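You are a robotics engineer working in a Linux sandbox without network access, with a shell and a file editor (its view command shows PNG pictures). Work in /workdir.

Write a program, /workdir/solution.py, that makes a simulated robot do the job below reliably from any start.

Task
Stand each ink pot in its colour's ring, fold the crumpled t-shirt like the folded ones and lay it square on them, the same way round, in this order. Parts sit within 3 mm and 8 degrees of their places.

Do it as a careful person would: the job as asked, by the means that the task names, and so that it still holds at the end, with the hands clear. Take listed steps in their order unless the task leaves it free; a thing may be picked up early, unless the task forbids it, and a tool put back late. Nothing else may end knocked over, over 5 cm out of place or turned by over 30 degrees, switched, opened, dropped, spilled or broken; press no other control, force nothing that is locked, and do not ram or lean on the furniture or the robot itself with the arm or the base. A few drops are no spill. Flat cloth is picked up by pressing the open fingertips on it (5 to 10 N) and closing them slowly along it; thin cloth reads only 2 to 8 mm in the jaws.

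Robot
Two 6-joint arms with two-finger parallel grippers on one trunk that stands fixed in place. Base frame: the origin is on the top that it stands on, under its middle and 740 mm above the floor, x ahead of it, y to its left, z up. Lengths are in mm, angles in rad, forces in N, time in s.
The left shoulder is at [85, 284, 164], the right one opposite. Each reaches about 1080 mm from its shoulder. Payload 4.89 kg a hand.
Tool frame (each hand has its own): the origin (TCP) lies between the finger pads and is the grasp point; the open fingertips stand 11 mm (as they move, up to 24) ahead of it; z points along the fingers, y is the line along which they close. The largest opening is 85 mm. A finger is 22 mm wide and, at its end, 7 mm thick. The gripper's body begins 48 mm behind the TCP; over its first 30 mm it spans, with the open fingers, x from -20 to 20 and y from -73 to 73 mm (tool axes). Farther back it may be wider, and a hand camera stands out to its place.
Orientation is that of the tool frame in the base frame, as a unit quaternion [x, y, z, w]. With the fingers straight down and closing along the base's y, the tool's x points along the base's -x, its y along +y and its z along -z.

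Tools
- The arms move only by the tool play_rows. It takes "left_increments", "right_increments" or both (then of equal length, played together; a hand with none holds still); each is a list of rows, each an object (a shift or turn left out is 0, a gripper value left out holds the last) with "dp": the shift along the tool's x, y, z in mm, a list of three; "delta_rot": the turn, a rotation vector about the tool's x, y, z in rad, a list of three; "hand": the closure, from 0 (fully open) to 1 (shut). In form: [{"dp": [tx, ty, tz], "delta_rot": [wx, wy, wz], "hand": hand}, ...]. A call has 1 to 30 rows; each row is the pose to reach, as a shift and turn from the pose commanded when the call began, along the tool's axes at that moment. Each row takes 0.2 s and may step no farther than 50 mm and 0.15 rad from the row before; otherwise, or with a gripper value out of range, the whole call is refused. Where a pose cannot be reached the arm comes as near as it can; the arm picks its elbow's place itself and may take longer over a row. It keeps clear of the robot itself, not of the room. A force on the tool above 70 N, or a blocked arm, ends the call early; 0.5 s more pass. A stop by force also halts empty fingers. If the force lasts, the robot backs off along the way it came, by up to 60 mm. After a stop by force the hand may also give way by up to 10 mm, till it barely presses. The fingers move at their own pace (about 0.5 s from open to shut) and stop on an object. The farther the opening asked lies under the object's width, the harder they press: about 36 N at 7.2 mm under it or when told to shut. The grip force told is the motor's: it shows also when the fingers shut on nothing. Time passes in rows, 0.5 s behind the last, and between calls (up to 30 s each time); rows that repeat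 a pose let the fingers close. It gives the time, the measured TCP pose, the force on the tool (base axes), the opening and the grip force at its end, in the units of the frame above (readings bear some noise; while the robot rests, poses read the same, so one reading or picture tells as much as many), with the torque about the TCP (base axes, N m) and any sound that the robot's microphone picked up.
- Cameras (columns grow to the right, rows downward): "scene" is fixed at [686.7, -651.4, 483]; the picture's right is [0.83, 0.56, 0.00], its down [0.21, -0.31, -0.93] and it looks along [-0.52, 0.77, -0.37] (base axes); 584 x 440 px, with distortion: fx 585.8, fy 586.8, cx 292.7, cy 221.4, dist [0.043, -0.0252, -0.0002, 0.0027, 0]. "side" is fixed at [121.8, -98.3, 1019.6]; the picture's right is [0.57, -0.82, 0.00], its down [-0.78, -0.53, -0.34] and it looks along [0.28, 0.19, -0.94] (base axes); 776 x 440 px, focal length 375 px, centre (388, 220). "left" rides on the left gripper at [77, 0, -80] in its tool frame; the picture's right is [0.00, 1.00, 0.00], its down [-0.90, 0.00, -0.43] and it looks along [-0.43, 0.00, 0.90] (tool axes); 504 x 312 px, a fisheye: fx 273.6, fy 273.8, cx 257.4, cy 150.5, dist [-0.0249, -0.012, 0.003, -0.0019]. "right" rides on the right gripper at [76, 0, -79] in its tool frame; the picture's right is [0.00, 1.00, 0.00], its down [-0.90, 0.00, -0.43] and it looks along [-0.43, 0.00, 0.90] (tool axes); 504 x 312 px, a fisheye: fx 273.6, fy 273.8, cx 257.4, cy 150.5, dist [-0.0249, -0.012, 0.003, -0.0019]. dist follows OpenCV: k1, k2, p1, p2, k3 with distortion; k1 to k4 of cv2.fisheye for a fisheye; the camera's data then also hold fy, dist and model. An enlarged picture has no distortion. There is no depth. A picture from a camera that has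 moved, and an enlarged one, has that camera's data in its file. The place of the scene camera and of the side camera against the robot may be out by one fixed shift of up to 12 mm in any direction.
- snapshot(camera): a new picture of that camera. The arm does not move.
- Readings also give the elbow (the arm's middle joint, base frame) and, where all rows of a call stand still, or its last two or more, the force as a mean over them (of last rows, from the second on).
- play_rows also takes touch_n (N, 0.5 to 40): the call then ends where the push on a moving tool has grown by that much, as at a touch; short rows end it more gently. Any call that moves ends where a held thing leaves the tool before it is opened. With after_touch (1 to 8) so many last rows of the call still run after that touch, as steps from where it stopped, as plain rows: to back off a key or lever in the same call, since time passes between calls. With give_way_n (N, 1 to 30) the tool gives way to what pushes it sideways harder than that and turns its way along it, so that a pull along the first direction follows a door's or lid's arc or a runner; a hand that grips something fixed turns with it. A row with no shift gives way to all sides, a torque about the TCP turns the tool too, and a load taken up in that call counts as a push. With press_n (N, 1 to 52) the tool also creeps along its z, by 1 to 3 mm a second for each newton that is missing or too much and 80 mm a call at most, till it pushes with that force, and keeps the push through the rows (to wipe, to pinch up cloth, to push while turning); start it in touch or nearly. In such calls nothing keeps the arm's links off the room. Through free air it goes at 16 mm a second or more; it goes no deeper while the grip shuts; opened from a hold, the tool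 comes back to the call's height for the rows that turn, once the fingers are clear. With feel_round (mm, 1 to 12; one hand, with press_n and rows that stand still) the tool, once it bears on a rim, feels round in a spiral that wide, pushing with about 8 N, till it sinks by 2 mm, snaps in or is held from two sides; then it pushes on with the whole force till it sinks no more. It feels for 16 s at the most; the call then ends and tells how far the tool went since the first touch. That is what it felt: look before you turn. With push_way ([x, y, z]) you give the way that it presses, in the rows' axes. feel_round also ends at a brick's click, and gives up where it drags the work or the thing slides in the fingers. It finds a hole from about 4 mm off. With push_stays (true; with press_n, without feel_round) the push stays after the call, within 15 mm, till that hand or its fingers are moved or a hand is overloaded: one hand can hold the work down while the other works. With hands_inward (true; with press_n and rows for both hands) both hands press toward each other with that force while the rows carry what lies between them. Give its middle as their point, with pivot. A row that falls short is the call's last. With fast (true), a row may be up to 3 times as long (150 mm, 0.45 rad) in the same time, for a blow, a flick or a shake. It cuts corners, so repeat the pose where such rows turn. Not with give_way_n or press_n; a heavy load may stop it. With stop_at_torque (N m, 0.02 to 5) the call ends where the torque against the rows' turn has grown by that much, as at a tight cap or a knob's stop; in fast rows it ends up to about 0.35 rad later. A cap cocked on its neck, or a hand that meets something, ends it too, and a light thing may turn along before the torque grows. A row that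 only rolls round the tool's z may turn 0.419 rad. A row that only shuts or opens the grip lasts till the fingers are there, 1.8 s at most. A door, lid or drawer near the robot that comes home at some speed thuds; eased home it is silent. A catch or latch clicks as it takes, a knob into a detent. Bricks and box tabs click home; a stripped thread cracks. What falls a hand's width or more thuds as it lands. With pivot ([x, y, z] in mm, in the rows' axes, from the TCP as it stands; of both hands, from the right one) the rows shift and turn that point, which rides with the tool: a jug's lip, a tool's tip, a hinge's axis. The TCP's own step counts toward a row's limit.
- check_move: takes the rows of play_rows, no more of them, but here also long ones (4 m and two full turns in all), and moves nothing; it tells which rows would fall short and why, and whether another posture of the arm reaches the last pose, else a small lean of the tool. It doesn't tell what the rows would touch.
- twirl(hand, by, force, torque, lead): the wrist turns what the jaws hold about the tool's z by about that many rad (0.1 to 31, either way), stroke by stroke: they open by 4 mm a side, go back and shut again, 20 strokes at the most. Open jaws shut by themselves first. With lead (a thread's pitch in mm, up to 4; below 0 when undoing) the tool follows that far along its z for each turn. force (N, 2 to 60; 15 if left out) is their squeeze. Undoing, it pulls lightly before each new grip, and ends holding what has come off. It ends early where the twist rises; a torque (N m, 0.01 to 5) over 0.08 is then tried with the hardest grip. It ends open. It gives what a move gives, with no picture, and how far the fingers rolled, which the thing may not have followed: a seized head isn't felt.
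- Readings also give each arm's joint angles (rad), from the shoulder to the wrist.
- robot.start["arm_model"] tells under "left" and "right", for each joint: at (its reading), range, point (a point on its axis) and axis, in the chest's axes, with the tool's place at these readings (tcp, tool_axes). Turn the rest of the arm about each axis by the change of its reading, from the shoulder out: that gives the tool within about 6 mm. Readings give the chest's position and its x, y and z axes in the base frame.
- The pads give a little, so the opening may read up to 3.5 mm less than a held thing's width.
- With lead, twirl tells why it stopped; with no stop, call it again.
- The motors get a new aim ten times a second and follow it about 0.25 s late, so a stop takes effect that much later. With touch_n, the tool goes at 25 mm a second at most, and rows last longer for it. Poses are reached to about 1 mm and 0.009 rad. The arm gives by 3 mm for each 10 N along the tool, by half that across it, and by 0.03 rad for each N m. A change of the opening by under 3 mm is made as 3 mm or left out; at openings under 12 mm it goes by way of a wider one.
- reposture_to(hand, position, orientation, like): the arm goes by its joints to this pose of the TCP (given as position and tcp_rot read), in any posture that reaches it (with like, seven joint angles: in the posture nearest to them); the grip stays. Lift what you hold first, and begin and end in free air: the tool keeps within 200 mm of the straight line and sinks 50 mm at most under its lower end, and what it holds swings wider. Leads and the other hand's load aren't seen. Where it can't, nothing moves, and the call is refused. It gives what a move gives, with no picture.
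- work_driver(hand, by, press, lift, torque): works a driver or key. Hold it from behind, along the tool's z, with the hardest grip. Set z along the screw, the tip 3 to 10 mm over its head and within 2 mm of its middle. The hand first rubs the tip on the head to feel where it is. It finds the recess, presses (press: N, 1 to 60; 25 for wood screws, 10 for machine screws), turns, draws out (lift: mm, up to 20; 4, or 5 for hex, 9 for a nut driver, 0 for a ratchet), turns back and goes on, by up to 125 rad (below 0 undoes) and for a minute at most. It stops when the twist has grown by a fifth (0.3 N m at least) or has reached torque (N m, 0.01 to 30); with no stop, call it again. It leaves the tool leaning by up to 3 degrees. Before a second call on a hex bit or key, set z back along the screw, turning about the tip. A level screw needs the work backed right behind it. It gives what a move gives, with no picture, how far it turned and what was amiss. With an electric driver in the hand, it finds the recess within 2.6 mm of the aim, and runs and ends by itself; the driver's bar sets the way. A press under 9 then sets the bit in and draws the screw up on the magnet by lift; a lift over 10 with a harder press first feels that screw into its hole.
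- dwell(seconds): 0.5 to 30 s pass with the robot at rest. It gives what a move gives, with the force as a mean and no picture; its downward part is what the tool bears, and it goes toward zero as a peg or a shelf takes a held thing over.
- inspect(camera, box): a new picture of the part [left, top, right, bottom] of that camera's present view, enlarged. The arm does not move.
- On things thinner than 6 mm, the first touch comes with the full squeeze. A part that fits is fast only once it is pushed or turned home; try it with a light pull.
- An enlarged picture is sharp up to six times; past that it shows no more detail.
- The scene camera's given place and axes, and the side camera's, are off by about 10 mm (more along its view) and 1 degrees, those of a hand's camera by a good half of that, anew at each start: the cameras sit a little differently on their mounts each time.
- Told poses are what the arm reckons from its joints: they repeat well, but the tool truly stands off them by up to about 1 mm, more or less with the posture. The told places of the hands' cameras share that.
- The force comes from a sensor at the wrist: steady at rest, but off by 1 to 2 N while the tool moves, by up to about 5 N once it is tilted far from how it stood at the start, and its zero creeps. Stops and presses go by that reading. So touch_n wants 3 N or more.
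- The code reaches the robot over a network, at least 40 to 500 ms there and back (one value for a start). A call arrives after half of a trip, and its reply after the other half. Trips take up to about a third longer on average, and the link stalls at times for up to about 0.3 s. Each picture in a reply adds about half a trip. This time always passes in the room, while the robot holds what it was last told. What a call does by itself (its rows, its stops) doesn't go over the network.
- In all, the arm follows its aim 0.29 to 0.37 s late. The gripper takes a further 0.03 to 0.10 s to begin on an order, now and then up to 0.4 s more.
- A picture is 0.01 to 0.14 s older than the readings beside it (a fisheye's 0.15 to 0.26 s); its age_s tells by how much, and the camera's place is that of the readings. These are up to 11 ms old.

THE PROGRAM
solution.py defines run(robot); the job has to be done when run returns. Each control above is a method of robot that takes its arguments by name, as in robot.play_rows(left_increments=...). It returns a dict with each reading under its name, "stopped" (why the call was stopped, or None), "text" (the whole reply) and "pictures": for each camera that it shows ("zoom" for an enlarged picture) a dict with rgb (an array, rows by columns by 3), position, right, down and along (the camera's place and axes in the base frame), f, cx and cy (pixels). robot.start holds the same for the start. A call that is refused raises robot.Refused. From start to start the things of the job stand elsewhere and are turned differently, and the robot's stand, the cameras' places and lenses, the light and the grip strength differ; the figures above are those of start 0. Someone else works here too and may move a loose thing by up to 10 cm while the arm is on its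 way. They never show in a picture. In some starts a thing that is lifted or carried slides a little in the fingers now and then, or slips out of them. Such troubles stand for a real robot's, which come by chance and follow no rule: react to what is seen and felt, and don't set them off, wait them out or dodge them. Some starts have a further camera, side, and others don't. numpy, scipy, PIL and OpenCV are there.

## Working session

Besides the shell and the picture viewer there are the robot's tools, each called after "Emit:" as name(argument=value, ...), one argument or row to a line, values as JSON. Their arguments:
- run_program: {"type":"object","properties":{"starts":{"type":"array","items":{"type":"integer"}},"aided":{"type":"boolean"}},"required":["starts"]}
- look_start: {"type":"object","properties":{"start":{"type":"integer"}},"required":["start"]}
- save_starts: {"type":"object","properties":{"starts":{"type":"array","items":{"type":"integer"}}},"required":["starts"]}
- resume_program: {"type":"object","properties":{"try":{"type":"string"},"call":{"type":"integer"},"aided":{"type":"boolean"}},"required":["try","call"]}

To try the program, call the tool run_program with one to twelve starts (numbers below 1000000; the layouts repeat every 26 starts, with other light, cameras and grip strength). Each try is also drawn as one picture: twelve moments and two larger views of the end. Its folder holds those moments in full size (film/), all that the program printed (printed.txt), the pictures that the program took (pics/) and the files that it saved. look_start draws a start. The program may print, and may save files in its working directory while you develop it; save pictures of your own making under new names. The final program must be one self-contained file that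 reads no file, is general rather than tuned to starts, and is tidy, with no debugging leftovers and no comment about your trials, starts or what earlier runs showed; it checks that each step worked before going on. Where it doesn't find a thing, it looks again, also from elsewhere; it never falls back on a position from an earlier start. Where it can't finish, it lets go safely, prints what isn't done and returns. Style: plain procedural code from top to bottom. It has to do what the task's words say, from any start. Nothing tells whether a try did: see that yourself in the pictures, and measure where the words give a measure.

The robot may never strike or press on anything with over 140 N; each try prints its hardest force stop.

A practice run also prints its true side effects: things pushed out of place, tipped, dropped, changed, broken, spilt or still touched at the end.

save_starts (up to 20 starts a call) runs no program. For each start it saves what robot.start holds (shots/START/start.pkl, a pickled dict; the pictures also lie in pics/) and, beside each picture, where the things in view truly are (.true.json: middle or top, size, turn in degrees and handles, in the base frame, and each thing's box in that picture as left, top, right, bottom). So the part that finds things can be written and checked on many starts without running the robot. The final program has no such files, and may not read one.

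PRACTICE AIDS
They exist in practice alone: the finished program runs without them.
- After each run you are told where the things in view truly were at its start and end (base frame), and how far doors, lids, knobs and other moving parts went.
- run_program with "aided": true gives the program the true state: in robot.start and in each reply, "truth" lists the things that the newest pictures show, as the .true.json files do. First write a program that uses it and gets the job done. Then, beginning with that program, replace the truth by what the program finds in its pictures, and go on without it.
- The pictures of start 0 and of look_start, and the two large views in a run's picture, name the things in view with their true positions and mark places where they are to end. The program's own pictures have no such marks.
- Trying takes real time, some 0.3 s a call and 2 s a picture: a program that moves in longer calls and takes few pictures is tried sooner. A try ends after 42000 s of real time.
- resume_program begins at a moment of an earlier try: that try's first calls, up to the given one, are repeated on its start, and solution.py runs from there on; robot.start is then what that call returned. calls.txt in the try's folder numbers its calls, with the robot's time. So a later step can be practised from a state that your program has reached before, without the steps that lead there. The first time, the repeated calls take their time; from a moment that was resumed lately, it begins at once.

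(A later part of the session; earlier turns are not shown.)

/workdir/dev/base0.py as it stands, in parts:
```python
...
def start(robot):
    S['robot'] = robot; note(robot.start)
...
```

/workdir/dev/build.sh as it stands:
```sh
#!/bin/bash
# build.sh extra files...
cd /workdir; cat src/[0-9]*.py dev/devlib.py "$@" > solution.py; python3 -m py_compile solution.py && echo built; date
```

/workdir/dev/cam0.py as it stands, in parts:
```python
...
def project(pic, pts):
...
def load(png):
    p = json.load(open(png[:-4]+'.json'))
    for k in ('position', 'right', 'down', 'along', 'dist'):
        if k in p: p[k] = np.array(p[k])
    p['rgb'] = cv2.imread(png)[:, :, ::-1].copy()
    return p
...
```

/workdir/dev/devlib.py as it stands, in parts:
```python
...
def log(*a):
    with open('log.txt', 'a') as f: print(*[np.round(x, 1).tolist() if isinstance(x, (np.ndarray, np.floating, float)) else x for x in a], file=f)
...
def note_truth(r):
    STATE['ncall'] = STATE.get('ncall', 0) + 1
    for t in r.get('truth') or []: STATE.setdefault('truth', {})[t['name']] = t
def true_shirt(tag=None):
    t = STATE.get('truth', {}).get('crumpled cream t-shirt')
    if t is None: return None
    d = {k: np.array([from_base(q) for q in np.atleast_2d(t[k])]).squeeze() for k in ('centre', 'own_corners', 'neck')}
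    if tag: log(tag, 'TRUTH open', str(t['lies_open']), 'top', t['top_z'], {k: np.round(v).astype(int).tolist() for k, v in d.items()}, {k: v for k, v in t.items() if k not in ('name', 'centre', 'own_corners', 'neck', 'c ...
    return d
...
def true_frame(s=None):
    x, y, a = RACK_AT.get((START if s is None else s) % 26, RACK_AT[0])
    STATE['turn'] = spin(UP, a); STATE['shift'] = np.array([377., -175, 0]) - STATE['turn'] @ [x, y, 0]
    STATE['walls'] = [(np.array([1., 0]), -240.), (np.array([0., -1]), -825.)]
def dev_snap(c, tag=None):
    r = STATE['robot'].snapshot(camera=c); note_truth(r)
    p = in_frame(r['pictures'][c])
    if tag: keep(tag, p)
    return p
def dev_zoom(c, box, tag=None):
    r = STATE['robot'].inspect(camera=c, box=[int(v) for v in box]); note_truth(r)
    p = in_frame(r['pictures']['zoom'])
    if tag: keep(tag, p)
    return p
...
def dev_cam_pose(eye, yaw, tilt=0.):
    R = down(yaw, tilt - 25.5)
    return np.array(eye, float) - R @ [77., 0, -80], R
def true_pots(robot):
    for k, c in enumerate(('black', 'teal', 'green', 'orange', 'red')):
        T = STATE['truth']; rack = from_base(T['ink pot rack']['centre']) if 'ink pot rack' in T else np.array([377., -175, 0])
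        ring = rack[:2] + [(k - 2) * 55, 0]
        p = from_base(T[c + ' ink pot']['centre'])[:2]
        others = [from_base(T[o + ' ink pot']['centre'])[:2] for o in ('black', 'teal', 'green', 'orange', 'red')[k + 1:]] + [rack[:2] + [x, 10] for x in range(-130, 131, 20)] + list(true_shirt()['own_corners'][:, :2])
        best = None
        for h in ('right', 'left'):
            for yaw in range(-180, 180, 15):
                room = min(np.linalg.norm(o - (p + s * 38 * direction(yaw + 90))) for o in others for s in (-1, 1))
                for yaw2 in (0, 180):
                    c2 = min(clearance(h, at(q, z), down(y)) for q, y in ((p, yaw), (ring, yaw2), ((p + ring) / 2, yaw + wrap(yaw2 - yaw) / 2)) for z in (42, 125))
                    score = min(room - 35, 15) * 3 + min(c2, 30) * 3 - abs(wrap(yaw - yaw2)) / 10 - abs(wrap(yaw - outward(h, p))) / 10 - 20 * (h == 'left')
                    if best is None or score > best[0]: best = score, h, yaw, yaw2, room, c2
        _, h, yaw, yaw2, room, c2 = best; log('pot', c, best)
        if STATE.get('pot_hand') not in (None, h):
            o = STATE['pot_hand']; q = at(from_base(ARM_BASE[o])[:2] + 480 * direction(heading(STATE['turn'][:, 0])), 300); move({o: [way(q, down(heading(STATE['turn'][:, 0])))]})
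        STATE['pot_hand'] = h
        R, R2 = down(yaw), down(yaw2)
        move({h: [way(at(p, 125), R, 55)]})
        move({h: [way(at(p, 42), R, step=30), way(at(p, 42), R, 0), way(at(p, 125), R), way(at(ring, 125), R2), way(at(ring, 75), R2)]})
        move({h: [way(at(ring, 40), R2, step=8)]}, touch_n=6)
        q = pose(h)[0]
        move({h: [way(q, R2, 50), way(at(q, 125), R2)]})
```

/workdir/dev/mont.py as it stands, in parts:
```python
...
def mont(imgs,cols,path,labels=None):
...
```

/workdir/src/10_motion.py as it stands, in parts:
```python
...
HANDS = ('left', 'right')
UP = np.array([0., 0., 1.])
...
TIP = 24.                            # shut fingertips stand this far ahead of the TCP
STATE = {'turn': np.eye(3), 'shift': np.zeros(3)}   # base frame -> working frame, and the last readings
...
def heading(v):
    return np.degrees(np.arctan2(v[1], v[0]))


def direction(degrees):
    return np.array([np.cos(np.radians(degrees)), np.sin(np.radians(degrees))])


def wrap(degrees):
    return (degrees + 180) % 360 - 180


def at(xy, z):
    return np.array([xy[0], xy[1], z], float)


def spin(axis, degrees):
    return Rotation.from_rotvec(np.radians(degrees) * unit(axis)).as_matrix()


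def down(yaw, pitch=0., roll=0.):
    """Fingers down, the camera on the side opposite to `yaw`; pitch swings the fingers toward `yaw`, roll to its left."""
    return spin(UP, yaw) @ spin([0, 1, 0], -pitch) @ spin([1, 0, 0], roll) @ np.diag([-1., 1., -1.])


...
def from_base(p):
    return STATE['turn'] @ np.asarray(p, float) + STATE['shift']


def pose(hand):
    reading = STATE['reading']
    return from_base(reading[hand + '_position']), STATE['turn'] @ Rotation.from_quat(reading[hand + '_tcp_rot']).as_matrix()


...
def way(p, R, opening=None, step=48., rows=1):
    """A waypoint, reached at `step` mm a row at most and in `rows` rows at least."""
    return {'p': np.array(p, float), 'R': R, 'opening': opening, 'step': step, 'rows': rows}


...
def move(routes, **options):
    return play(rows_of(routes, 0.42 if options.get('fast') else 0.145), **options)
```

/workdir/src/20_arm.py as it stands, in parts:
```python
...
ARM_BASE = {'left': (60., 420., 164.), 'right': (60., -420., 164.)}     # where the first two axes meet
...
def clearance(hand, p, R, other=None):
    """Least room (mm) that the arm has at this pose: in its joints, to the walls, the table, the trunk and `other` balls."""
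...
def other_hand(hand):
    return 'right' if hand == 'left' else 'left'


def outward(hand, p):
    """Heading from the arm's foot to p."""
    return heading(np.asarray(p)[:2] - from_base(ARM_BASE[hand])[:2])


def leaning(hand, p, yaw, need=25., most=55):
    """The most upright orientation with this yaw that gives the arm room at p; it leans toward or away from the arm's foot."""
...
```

```bash
cd /workdir; cat > dev/tops.py <<'E'
#!/usr/bin/env python3
"tops.py run tag [x0 x1 y0 y1 res cols]: top-down views of the last picture with that tag in every start of a run"
import sys,glob,os; sys.path.insert(0,'/workdir/dev')
import numpy as np,cv2
from cam0 import load,project; from mont import mont
run,tag=sys.argv[1:3]; a=[float(v) for v in sys.argv[3:]] or [100,640,-200,420,1.6,4]
ims=[];labs=[]
for d in sorted(glob.glob(f'/workdir/runs/{run}_*'),key=lambda d:int(d.split('start')[-1].split('_')[0])):
    fs=sorted(glob.glob(f'{d}/my/*_{tag}.png'))
    if not fs: continue
    p=load(fs[int(os.environ.get('K',-1))])
    X,Y=np.meshgrid(np.arange(a[0],a[1],a[4]),np.arange(a[2],a[3],a[4]),indexing='ij')
    uv=project(p,np.dstack([X,Y,X*0+float(os.environ.get('Z',5))])).astype(np.float32)
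    im=cv2.remap(p['rgb'],uv[...,0],uv[...,1],cv2.INTER_LINEAR)
    for x in range(int(np.ceil(a[0]/100))*100,int(a[1]),100):
        for y in range(int(np.ceil(a[2]/100))*100,int(a[3]),100): cv2.circle(im,(int((y-a[2])/a[4]),int((x-a[0])/a[4])),1,(255,0,255),-1)
    ims.append(im);labs.append(d.split('start')[-1])
mont(ims,int(a[5]),'/workdir/view/a.png',labs)
E
chmod +x dev/tops.py; dev/tops.py 006 top 200 640 -180 380 1.4 4
for s in 0 4 6 7 8 10 13 17 18 19 20 26; do echo $s $(grep -h VARIANT runs/006_start$s/log.txt) $(grep -h ^span runs/006_start$s/log.txt); grep -B4 "^hang TRUTH" runs/006_start$s/log.txt | grep '#' | tail -2 | cut -c1-190; done
```

```text
0 VARIANT press seam False shake 0 span 429.2
  #25 t=61.9 real=1035 rows=6 {'press_n': 7} l:[305, 320, 28] err=5.3 F=[0.3, -1.1, 7.1] w=7.3 g=6.0 r:[378, 120, 26] err=5.9 F=[-0.2, -1.1, 7.2] w=4.7 g=29.4  
  #26 t=65.2 real=1391 rows=12  l:[420, 338, 447] err=3.8 F=[0.4, -1.2, -0.4] w=6.8 g=4.8 r:[420, -60, 448] err=2.5 F=[0.1, 0.9, -0.3] w=4.7 g=29.1  
4 VARIANT blind seam False shake 1 span 426.4
  #24 t=73.8 real=1246 rows=10  l:[344, 337, 27] err=1.9 F=[0.1, -2.1, 6.0] w=5.6 g=12.7 r:[471, 165, 26] err=0.9 F=[-0.5, -0.6, 3.4] w=5.9 g=6.4  
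  #25 t=78.2 real=1696 rows=13  l:[422, 340, 448] err=2.8 F=[0.0, -1.3, -1.1] w=5.3 g=20.7 r:[421, -60, 448] err=2.4 F=[-0.3, 1.2, 0.2] w=6.4 g=6.0  
6 VARIANT touch seam False shake 2 span 425.4
  #26 t=78.1 real=1101 rows=6 {'touch_n': 4, 'after_touch': 2} r:[342, 96, 26] err=7.0 F=[1.4, -2.4, 8.0] w=4.8 g=26.5  
  #27 t=81.6 real=1518 rows=12  l:[418, 340, 450] err=1.7 F=[0.1, -1.3, -0.2] w=5.2 g=25.4 r:[421, -61, 446] err=4.3 F=[0.6, 0.6, -0.1] w=4.8 g=26.0  
7 VARIANT press seam False shake 3 span 418.7
  #25 t=60.9 real=617 rows=6 {'press_n': 7} l:[373, 359, 28] err=4.1 F=[-0.6, -0.6, 6.5] w=6.0 g=29.7 r:[391, 146, 26] err=6.1 F=[-2.3, -0.8, 7.1] w=4.4 g=39.5  
  #26 t=64.3 real=1092 rows=12  l:[419, 336, 447] err=4.6 F=[0.3, -0.8, -1.1] w=5.7 g=28.8 r:[420, -59, 447] err=3.0 F=[-0.5, 2.5, -0.8] w=4.4 g=38.9  
8 VARIANT blind seam False shake 0 span 422.1
  #24 t=67.0 real=1229 rows=10  l:[320, 384, 28] err=2.1 F=[1.1, -0.2, 3.3] w=5.2 g=26.6 r:[431, 202, 27] err=1.5 F=[0.9, -0.3, 3.1] w=5.6 g=8.2  
  #25 t=71.3 real=1674 rows=13  l:[420, 340, 448] err=1.9 F=[-0.3, -1.8, -0.6] w=4.9 g=26.5 r:[420, -58, 450] err=2.0 F=[-0.2, 1.2, -1.2] w=4.5 g=37.9  
10 VARIANT touch seam False shake 1 span 420.7
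  #26 t=68.5 real=1067 rows=6 {'touch_n': 4, 'after_touch': 2} r:[344, 123, 26] err=6.8 F=[-0.1, -2.3, 5.9] w=4.5 g=32.7  
  #27 t=72.0 real=1495 rows=12  l:[420, 339, 450] err=0.7 F=[0.0, -1.1, -0.7] w=4.9 g=32.5 r:[421, -60, 446] err=4.1 F=[-0.5, 1.1, -1.4] w=4.5 g=32.4  
13 VARIANT press seam False shake 2 span 420.8
  #27 t=73.5 real=610 rows=6 {'press_n': 7} l:[405, 309, 27] err=5.0 F=[1.1, -1.2, 7.5] w=5.2 g=20.8 r:[470, 107, 25] err=6.6 F=[-1.1, -1.4, 6.6] w=4.8 g=21.2  
  #28 t=76.8 real=923 rows=12  l:[419, 340, 447] err=3.0 F=[0.0, -1.4, -0.3] w=4.8 g=20.2 r:[420, -58, 447] err=3.2 F=[-0.2, 1.3, -0.6] w=4.8 g=21.4  
17 VARIANT blind seam False shake 3 span 421.1
  #26 t=86.9 real=1281 rows=10  l:[252, 348, 28] err=1.7 F=[0.9, 0.4, 4.9] w=4.8 g=24.9 r:[388, 181, 26] err=0.8 F=[1.0, -0.8, 3.8] w=6.1 g=5.5  
  #27 t=91.7 real=1769 rows=15  l:[421, 340, 448] err=2.2 F=[-0.1, -0.9, -0.7] w=4.5 g=24.8 r:[422, -59, 449] err=2.3 F=[0.0, -0.3, -0.8] w=4.8 g=24.8  
18 VARIANT touch seam False shake 0 span 416.9
  #26 t=68.3 real=931 rows=6 {'touch_n': 4, 'after_touch': 2} r:[458, 211, 27] err=7.6 F=[1.6, -0.8, 7.1] w=4.8 g=33.5  
  #27 t=72.1 real=1382 rows=13  l:[419, 340, 449] err=1.5 F=[-0.3, -0.9, -0.2] w=4.4 g=33.6 r:[421, -58, 448] err=2.6 F=[0.4, 2.0, 0.1] w=4.8 g=33.5  
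19 VARIANT press seam True shake 1 span 304.7
  #26 t=68.6 real=657 rows=6 {'press_n': 7} l:[373, 360, 32] err=1.2 F=[1.8, -1.0, 6.2] w=5.8 g=23.8 r:[358, 192, 29] err=3.5 F=[0.2, 1.3, 6.5] w=5.8 g=24.1  
  #27 t=74.5 real=1330 rows=26  l:[420, 289, 448] err=2.2 F=[1.0, -5.4, -0.6] w=5.8 g=24.4 r:[418, -8, 449] err=3.6 F=[0.0, 5.7, -0.6] w=5.8 g=23.3  
20 VARIANT blind seam True shake 2 span 307.5
  #24 t=63.0 real=1448 rows=10  l:[273, 344, 30] err=2.3 F=[1.1, 0.3, 5.7] w=7.6 g=10.4 r:[334, 182, 29] err=3.5 F=[0.3, 1.5, 5.7] w=6.5 g=13.5  
  #25 t=66.6 real=1840 rows=13  l:[420, 287, 448] err=3.2 F=[-0.1, -3.3, -0.3] w=7.2 g=9.6 r:[420, -7, 449] err=3.5 F=[0.0, 3.8, -0.6] w=6.5 g=13.1  
26 VARIANT touch seam True shake 3 span 304.4
  #26 t=61.6 real=1062 rows=6 {'touch_n': 4, 'after_touch': 2} r:[315, 125, 29] err=10.0 F=[-0.9, 0.6, 2.6] w=5.2 g=11.3  
  #27 t=65.5 real=1563 rows=12  l:[419, 289, 451] err=1.9 F=[0.5, -5.4, -1.1] w=6.4 g=30.5 r:[420, -8, 452] err=2.6 F=[-0.6, 5.9, -0.7] w=4.4 g=41.4  
```

View /workdir/view/a.png

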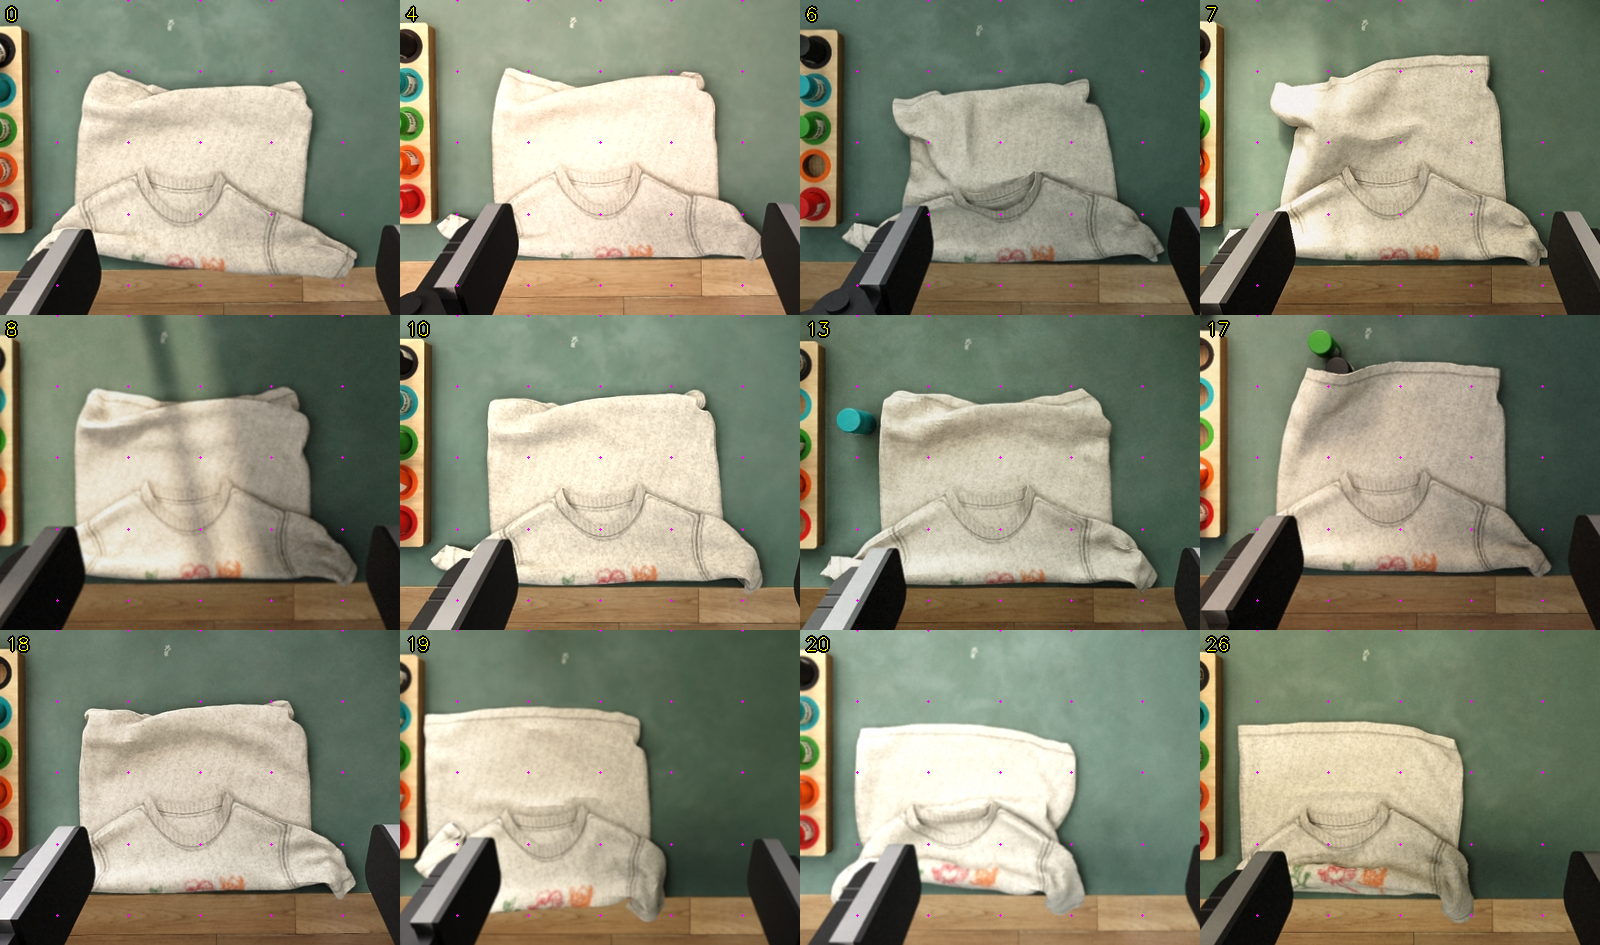

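```bash
cd /workdir
python3 - <<'E'
import re
s=open('/workdir/dev/devlib.py').read()
i=s.index('def true_pots'); s=s[:i]+'''def true_pots(robot):
    COL = ('black', 'teal', 'green', 'orange', 'red'); T = STATE['truth']; last = None
    for attempt in range(9):
        rack = from_base(T['ink pot rack']['centre']) if 'ink pot rack' in T else np.array([377., -175, 0])
        rings = {c: rack[:2] + [(k - 2) * 54.3, 0] for k, c in enumerate(COL)}
        P = {c: from_base(T[c + ' ink pot']['centre'])[:2] for c in COL}
        todo = [c for c in COL if np.linalg.norm(P[c] - rings[c]) > 12]
        if not todo: break
        c = max(todo, key=lambda c: min([np.linalg.norm(P[c] - P[o]) for o in todo if o != c] + [200])); p = P[c]; ring = rings[c]
        others = [P[o] for o in todo if o != c] + [rack[:2] + [x, 10] for x in range(-130, 131, 20)] + list(true_shirt()['own_corners'][:, :2])
        best = None
        for h in ('right', 'left'):
            for yaw in range(-180, 180, 15):
                room = min(np.linalg.norm(o - (p + s * 38 * direction(yaw + 90))) for o in others for s in (-1, 1))
                for yaw2 in (0, 180):
                    c2 = min(clearance(h, at(q, z), down(y)) for q, y in ((p, yaw), (ring, yaw2), ((p + ring) / 2, yaw + wrap(yaw2 - yaw) / 2)) for z in (42, 125))
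                    score = min(room - 35, 15) * 3 + min(c2, 30) * 3 - abs(wrap(yaw - yaw2)) / 10 - abs(wrap(yaw - outward(h, p))) / 10 + 20 * (h == last)
                    if best is None or score > best[0]: best = score, h, yaw, yaw2, room, c2
        _, h, yaw, yaw2, room, c2 = best; log('pot', c, h, yaw, yaw2, room, c2)
        if last not in (None, h):
            a = heading(STATE['turn'][:, 0]); move({last: [way(at(from_base(ARM_BASE[last])[:2] + 520 * direction(a), 300), down(a))]})
        last = h; R, R2 = down(yaw), down(yaw2)
        move({h: [way(at(p, 125), R, 55)]})
        dev_snap(h, 'pot'); p = from_base(T[c + ' ink pot']['centre'])[:2]
        move({h: [way(at(p, 100), R), way(at(p, 80), R, rows=2), way(at(p, 42), R, step=12)]})
        move({h: [way(at(p, 42), R, 0)]})
        move({h: [way(at(p, 125), R), way(at(ring, 125), R2), way(at(ring, 78), R2)]})
        dev_snap(h, 'held')
        q = from_base(T[c + ' ink pot']['centre']); off = (q - pose(h)[0])[:2]; log('held off', q - pose(h)[0])
        if np.linalg.norm(off) < 15:
            move({h: [way(at(ring - off, 72), R2), way(at(ring - off, 40), R2, step=8)]}, touch_n=6)
        q = pose(h)[0]
        move({h: [way(q, R2, 50), way(at(q, 125), R2)]})
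        dev_snap(h, 'put')
def begin(robot):
    STATE['robot'] = robot; STATE['reading'] = robot.start; note_truth(robot.start); STATE['ncall'] = 0; true_frame()
def pinch_pose(h, xy, yaw, base=0.):
    best = (-1e9,)
    for y in (yaw, yaw + 180):
        for pitch in range(-50, 51, 5):
            R = down(y, pitch); z = base + TIP * np.cos(np.radians(pitch)) + 11 * abs(np.sin(np.radians(pitch)))
            p = at(np.array(xy) - TIP * R[:2, 2], z)
            room = min(clearance(h, p, R), clearance(h, p + 80 * UP, R))
            score = min(room, 20) * 5 - abs(pitch) - abs(wrap(y - outward(h, p))) / 10
            if score > best[0]: best = score, p, R, room, pitch
    log('pinch', h, best[1], 'room', best[3], 'pitch', best[4])
    return best[1], best[2]
def dev_pinch(G, op, deep=0.):
    move({h: [way(p + 70 * UP, R, op)] for h, (p, R) in G.items()})
    move({h: [way(p + 10 * UP, R, step=35), way(p - (1 + deep) * UP, R, step=6), way(p + (0.5 - deep) * UP, R, 0, rows=3), way(p + (0.5 - deep) * UP, R, 0)] for h, (p, R) in G.items()})
def top_look(h, c, z=520, tag='top', extra=None, yaw=0):
    p, R = dev_cam_pose([c[0] + 30, c[1], z], yaw)
    routes = {h: [way(pose(h)[0] + 70 * UP, pose(h)[1]), way(p, R, 85)]}
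    if extra: routes[other_hand(h)] = [way(pose(other_hand(h))[0] + 70 * UP, pose(other_hand(h))[1]), extra]
    move(routes); dev_zoom(h, [110, 0, 400, 260], tag); true_shirt(tag)
'''
open('/workdir/dev/devlib.py','w').write(s)
E
cat > dev/x1.py <<'E'
def run(robot):
    begin(robot); true_pots(robot)
    move({'left': [way(*dev_cam_pose([400, 260, 450], 30))], 'right': [way([450, -120, 200], down(45))]})
    dev_snap('left', 'heap'); t = true_shirt('heap')
    a = heading(t['own_corners'][3] - t['own_corners'][2]) + 65.2
    f = lambda q: t['centre'][:2] + spin(UP, a)[:2, :2] @ (np.array(q, float) - [307, 216])
    dev_pinch({'left': pinch_pose('left', f((303, 320)), a + 25, 1), 'right': pinch_pose('right', f((378, 120)), a - 10, 1)}, 48)
    def pair(x, yc, span, z, **kw):
        out = {}
        for h, s in (('left', 1), ('right', -1)):
            p = np.array([x, yc + s * span / 2, z]); out[h] = way(p, leaning(h, p, 0), **kw)
        return out
    def go(*ws, **kw):
        return move({h: [w[h] for w in ws] for h in HANDS}, **kw)
    go({h: way(pose(h)[0] + [0, 0, 45], pose(h)[1]) for h in HANDS}, pair(370, 190, 340, 250), pair(330, 170, 410, 400))
    go(*[pair(x, 170, 410, z, step=149) for x, z in ((230, 390), (120, 370), (120, 310), (190, 230), (260, 160), (330, 95), (380, 50), (400, 36))], fast=True)
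    move({h: [way(*pose(h), 45)] for h in HANDS})
    top_look('left', (290, 170), extra=way([500, -250, 300], down(45)), yaw=20)
E
dev/build.sh dev/x1.py; python3 dev/fake.py 1
```

```text
built
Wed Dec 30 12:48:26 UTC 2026
   LOW 1 call 78 -29 ('arms', 'left', 3, [120.0, 375.0, 310.0])
1 time 83.8
```

```bash
cd /workdir; sed -i 's/((230, 390), (120, 370), (120, 310), (190, 230), (260, 160), (330, 95), (380, 50), (400, 36))/((290, 390), (175, 370), (175, 300), (225, 215), (285, 140), (345, 80), (390, 45), (410, 36))/; s/pair(330, 170, 410, 400)/pair(400, 170, 410, 400)/' dev/x1.py; dev/build.sh dev/x1.py; python3 dev/fake.py 1
```

```text
built
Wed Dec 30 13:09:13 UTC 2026
   LOW 1 call 78 8 ('arms', 'left', 3, [175.0, 375.0, 300.0])
1 time 83.8
```

Emit:
run_program(
  starts=[1],
  aided=true,
)

```text
start 1: the program ran to its end; ended at 98 s after 55 calls; force stops 0; side effects: none; picture: runs/007_start1/film.png
truly, at the start (base frame, mm): red ink pot middle [381.0, 58.0, 25.0], turned 75.0 degrees; orange ink pot middle [442.0, -134.0, 25.0], turned -171.0 degrees; green ink pot middle [552.0, 36.0, 25.0], turned 86.0 degrees; teal ink pot middle [452.0, 34.0, 25.0], turned 47.0 degrees; black ink pot middle [499.0, -10.0, 25.0], turned 166.0 degrees; crumpled cream t-shirt middle [588.0, 244.0, 21.0], its own corners (two of the hem, then the upper outer ends) [[618.0, 215.0, 3.0], [639.0, 226.0, 2.0], [631.0, 330.0, 1.0], [629.0, 113.0, 2.0]], the middle of its top edge [561.0, 202.0, 1.0], 29% lying open; folded cream t-shirt middle [832.0, 532.0, 31.0], turned 46.0 degrees; folded cream t-shirt middle [822.0, 537.0, 10.0], turned 44.0 degrees
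truly, at the end (base frame, mm): red ink pot middle [362.0, -113.0, 30.0], turned 74.0 degrees; orange ink pot middle [324.0, -74.0, 30.0], turned -171.0 degrees; green ink pot middle [285.0, -36.0, 30.0], turned 41.0 degrees; teal ink pot middle [247.0, 2.0, 30.0], turned 47.0 degrees; black ink pot middle [209.0, 41.0, 30.0], turned 163.0 degrees; crumpled cream t-shirt middle [495.0, 239.0, 7.0], its own corners (two of the hem, then the upper outer ends) [[254.0, 261.0, 4.0], [466.0, 454.0, 2.0], [697.0, 337.0, 7.0], [397.0, 14.0, 4.0]], the middle of its top edge [474.0, 252.0, 6.0], 64% lying open; ink pot rack middle [285.0, -36.0, 10.0], turned 45.0 degrees
```

```bash
cd /workdir; d=$(ls -d runs/* | tail -1); echo $d; grep -h "held off" $d/log.txt; tail -9 $d/log.txt | cut -c1-220; tail -1 $d/calls.txt; dev/tops.py ${d:5:3} top 60 640 -160 480 1.0 1
```

```text
runs/007_start1
held off [0.1, -0.7, -18.4]
held off [-0.8, -0.0, -17.7]
held off [0.8, -0.5, -17.6]
held off [0.4, -1.2, -18.7]
held off [-1.4, -0.7, -18.5]
pinch left [354.5, 333.8, 25.0] room 74.0 pitch 0
pinch right [492.4, 170.7, 25.0] room 74.0 pitch 0
  #49 t=75.1 real=317 rows=7  l:[354, 333, 96] err=1.1 F=[0.1, -0.8, -0.1] w=47.6 g=0.0 r:[492, 171, 96] err=0.7 F=[0.1, -0.6, 0.3] w=47.6 g=0.1  
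  #50 t=87.7 real=847 rows=8  l:[355, 334, 27] err=1.3 F=[0.9, -0.8, 2.9] w=6.0 g=13.1 r:[493, 170, 27] err=1.9 F=[0.9, -0.4, 4.9] w=6.0 g=4.5  
  #51 t=90.6 real=969 rows=11  l:[401, 375, 399] err=1.6 F=[0.0, -2.4, -0.5] w=5.2 g=30.8 r:[401, -34, 398] err=2.3 F=[0.1, 1.9, -0.7] w=6.4 g=5.3  
  #52 t=92.9 real=1073 rows=8 {'fast': True} l:[410, 374, 36] err=1.3 F=[-0.4, -2.2, -0.3] w=5.2 g=30.4 r:[410, -35, 37] err=1.0 F=[-0.4, 1.6, 0.3] w=6.4 g=5.2  
  #53 t=95.1 real=1145 rows=1  l:[411, 374, 36] err=1.3 F=[-0.1, -0.9, 0.0] w=45.2 g=0.3 r:[410, -35, 36] err=1.1 F=[-0.4, -0.3, 0.3] w=45.6 g=0.3  
  #54 t=98.0 real=1202 rows=10  l:[353, 182, 414] err=0.2 F=[-0.2, -0.6, 0.7] w=85.2 g=0.1 r:[500, -249, 300] err=1.0 F=[0.1, -0.3, -0.2] w=45.6 g=0.1  
top TRUTH open 0.64 top 33.0 {'centre': [331, 168, 7], 'own_corners': [[145, 13, 4], [159, 299, 2], [405, 380, 7], [421, -60, 4]], 'neck': [307, 162, 6]} {}
55 98.0 s inspect
```

View /workdir/view/a.png

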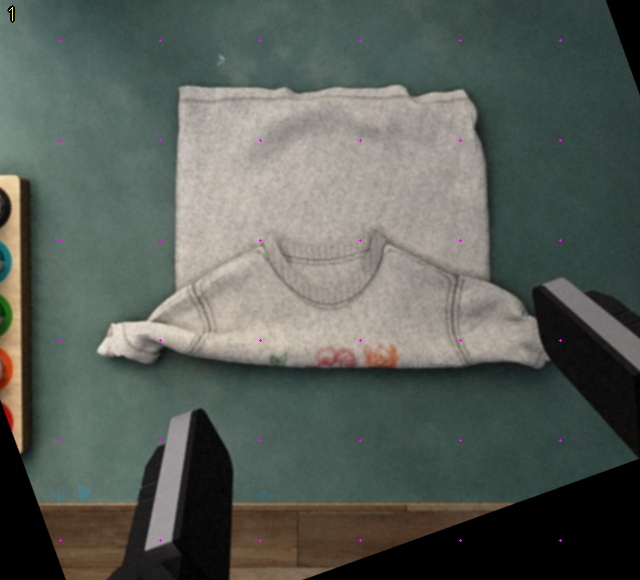

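```bash
cd /workdir; ls -la . src dev
```

```text
.:
total 64
drwxr-xr-x 10 agent agent  4096 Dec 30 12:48 .
drwxr-xr-x 22 root  root   4096 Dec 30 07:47 ..
drwxr-xr-x  2 agent agent  4096 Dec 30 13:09 __pycache__
drwxr-xr-x  2 agent agent  4096 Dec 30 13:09 dev
drwxr-xr-x  2 agent agent  4096 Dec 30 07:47 pics
drwxr-xr-x 21 agent agent  4096 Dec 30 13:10 runs
drwxr-xr-x 28 agent agent  4096 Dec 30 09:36 shots
-rw-r--r--  1 agent agent 16673 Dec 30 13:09 solution.py
drwxr-xr-x  2 agent agent  4096 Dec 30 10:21 src
drwxr-xr-x  3 agent agent  4096 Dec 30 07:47 start0
drwxr-xr-x  2 agent agent  4096 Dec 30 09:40 view

dev:
total 76
drwxr-xr-x  2 agent agent 4096 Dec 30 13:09 .
drwxr-xr-x 10 agent agent 4096 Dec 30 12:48 ..
-rw-r--r--  1 agent agent 4120 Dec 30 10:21 b1.py
-rw-r--r--  1 agent agent 3858 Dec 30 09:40 base0.py
-rwxr-xr-x  1 agent agent  157 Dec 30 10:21 build.sh
-rw-r--r--  1 agent agent 3096 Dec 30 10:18 cam0.py
-rw-r--r--  1 agent agent 6893 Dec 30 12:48 devlib.py
-rw-r--r--  1 agent agent  806 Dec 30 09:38 e1.py
-rw-r--r--  1 agent agent  687 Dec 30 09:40 e2.py
-rw-r--r--  1 agent agent  363 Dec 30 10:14 e3.py
-rw-r--r--  1 agent agent 2748 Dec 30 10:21 fake.py
-rw-r--r--  1 agent agent 1289 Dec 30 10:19 kin.py
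-rw-r--r--  1 agent agent 1060 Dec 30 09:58 kin0.py
-rwxr-xr-x  1 agent agent  404 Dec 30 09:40 m.py
-rw-r--r--  1 agent agent  581 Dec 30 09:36 mont.py
-rwxr-xr-x  1 agent agent 1130 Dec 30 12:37 tops.py
-rw-r--r--  1 agent agent 1212 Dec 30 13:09 x1.py

src:
total 28
drwxr-xr-x  2 agent agent 4096 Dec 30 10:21 .
drwxr-xr-x 10 agent agent 4096 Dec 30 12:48 ..
-rw-r--r--  1 agent agent  112 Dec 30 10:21 00_head.py
-rw-r--r--  1 agent agent 4359 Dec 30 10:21 10_motion.py
-rw-r--r--  1 agent agent 4097 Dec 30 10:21 20_arm.py
```

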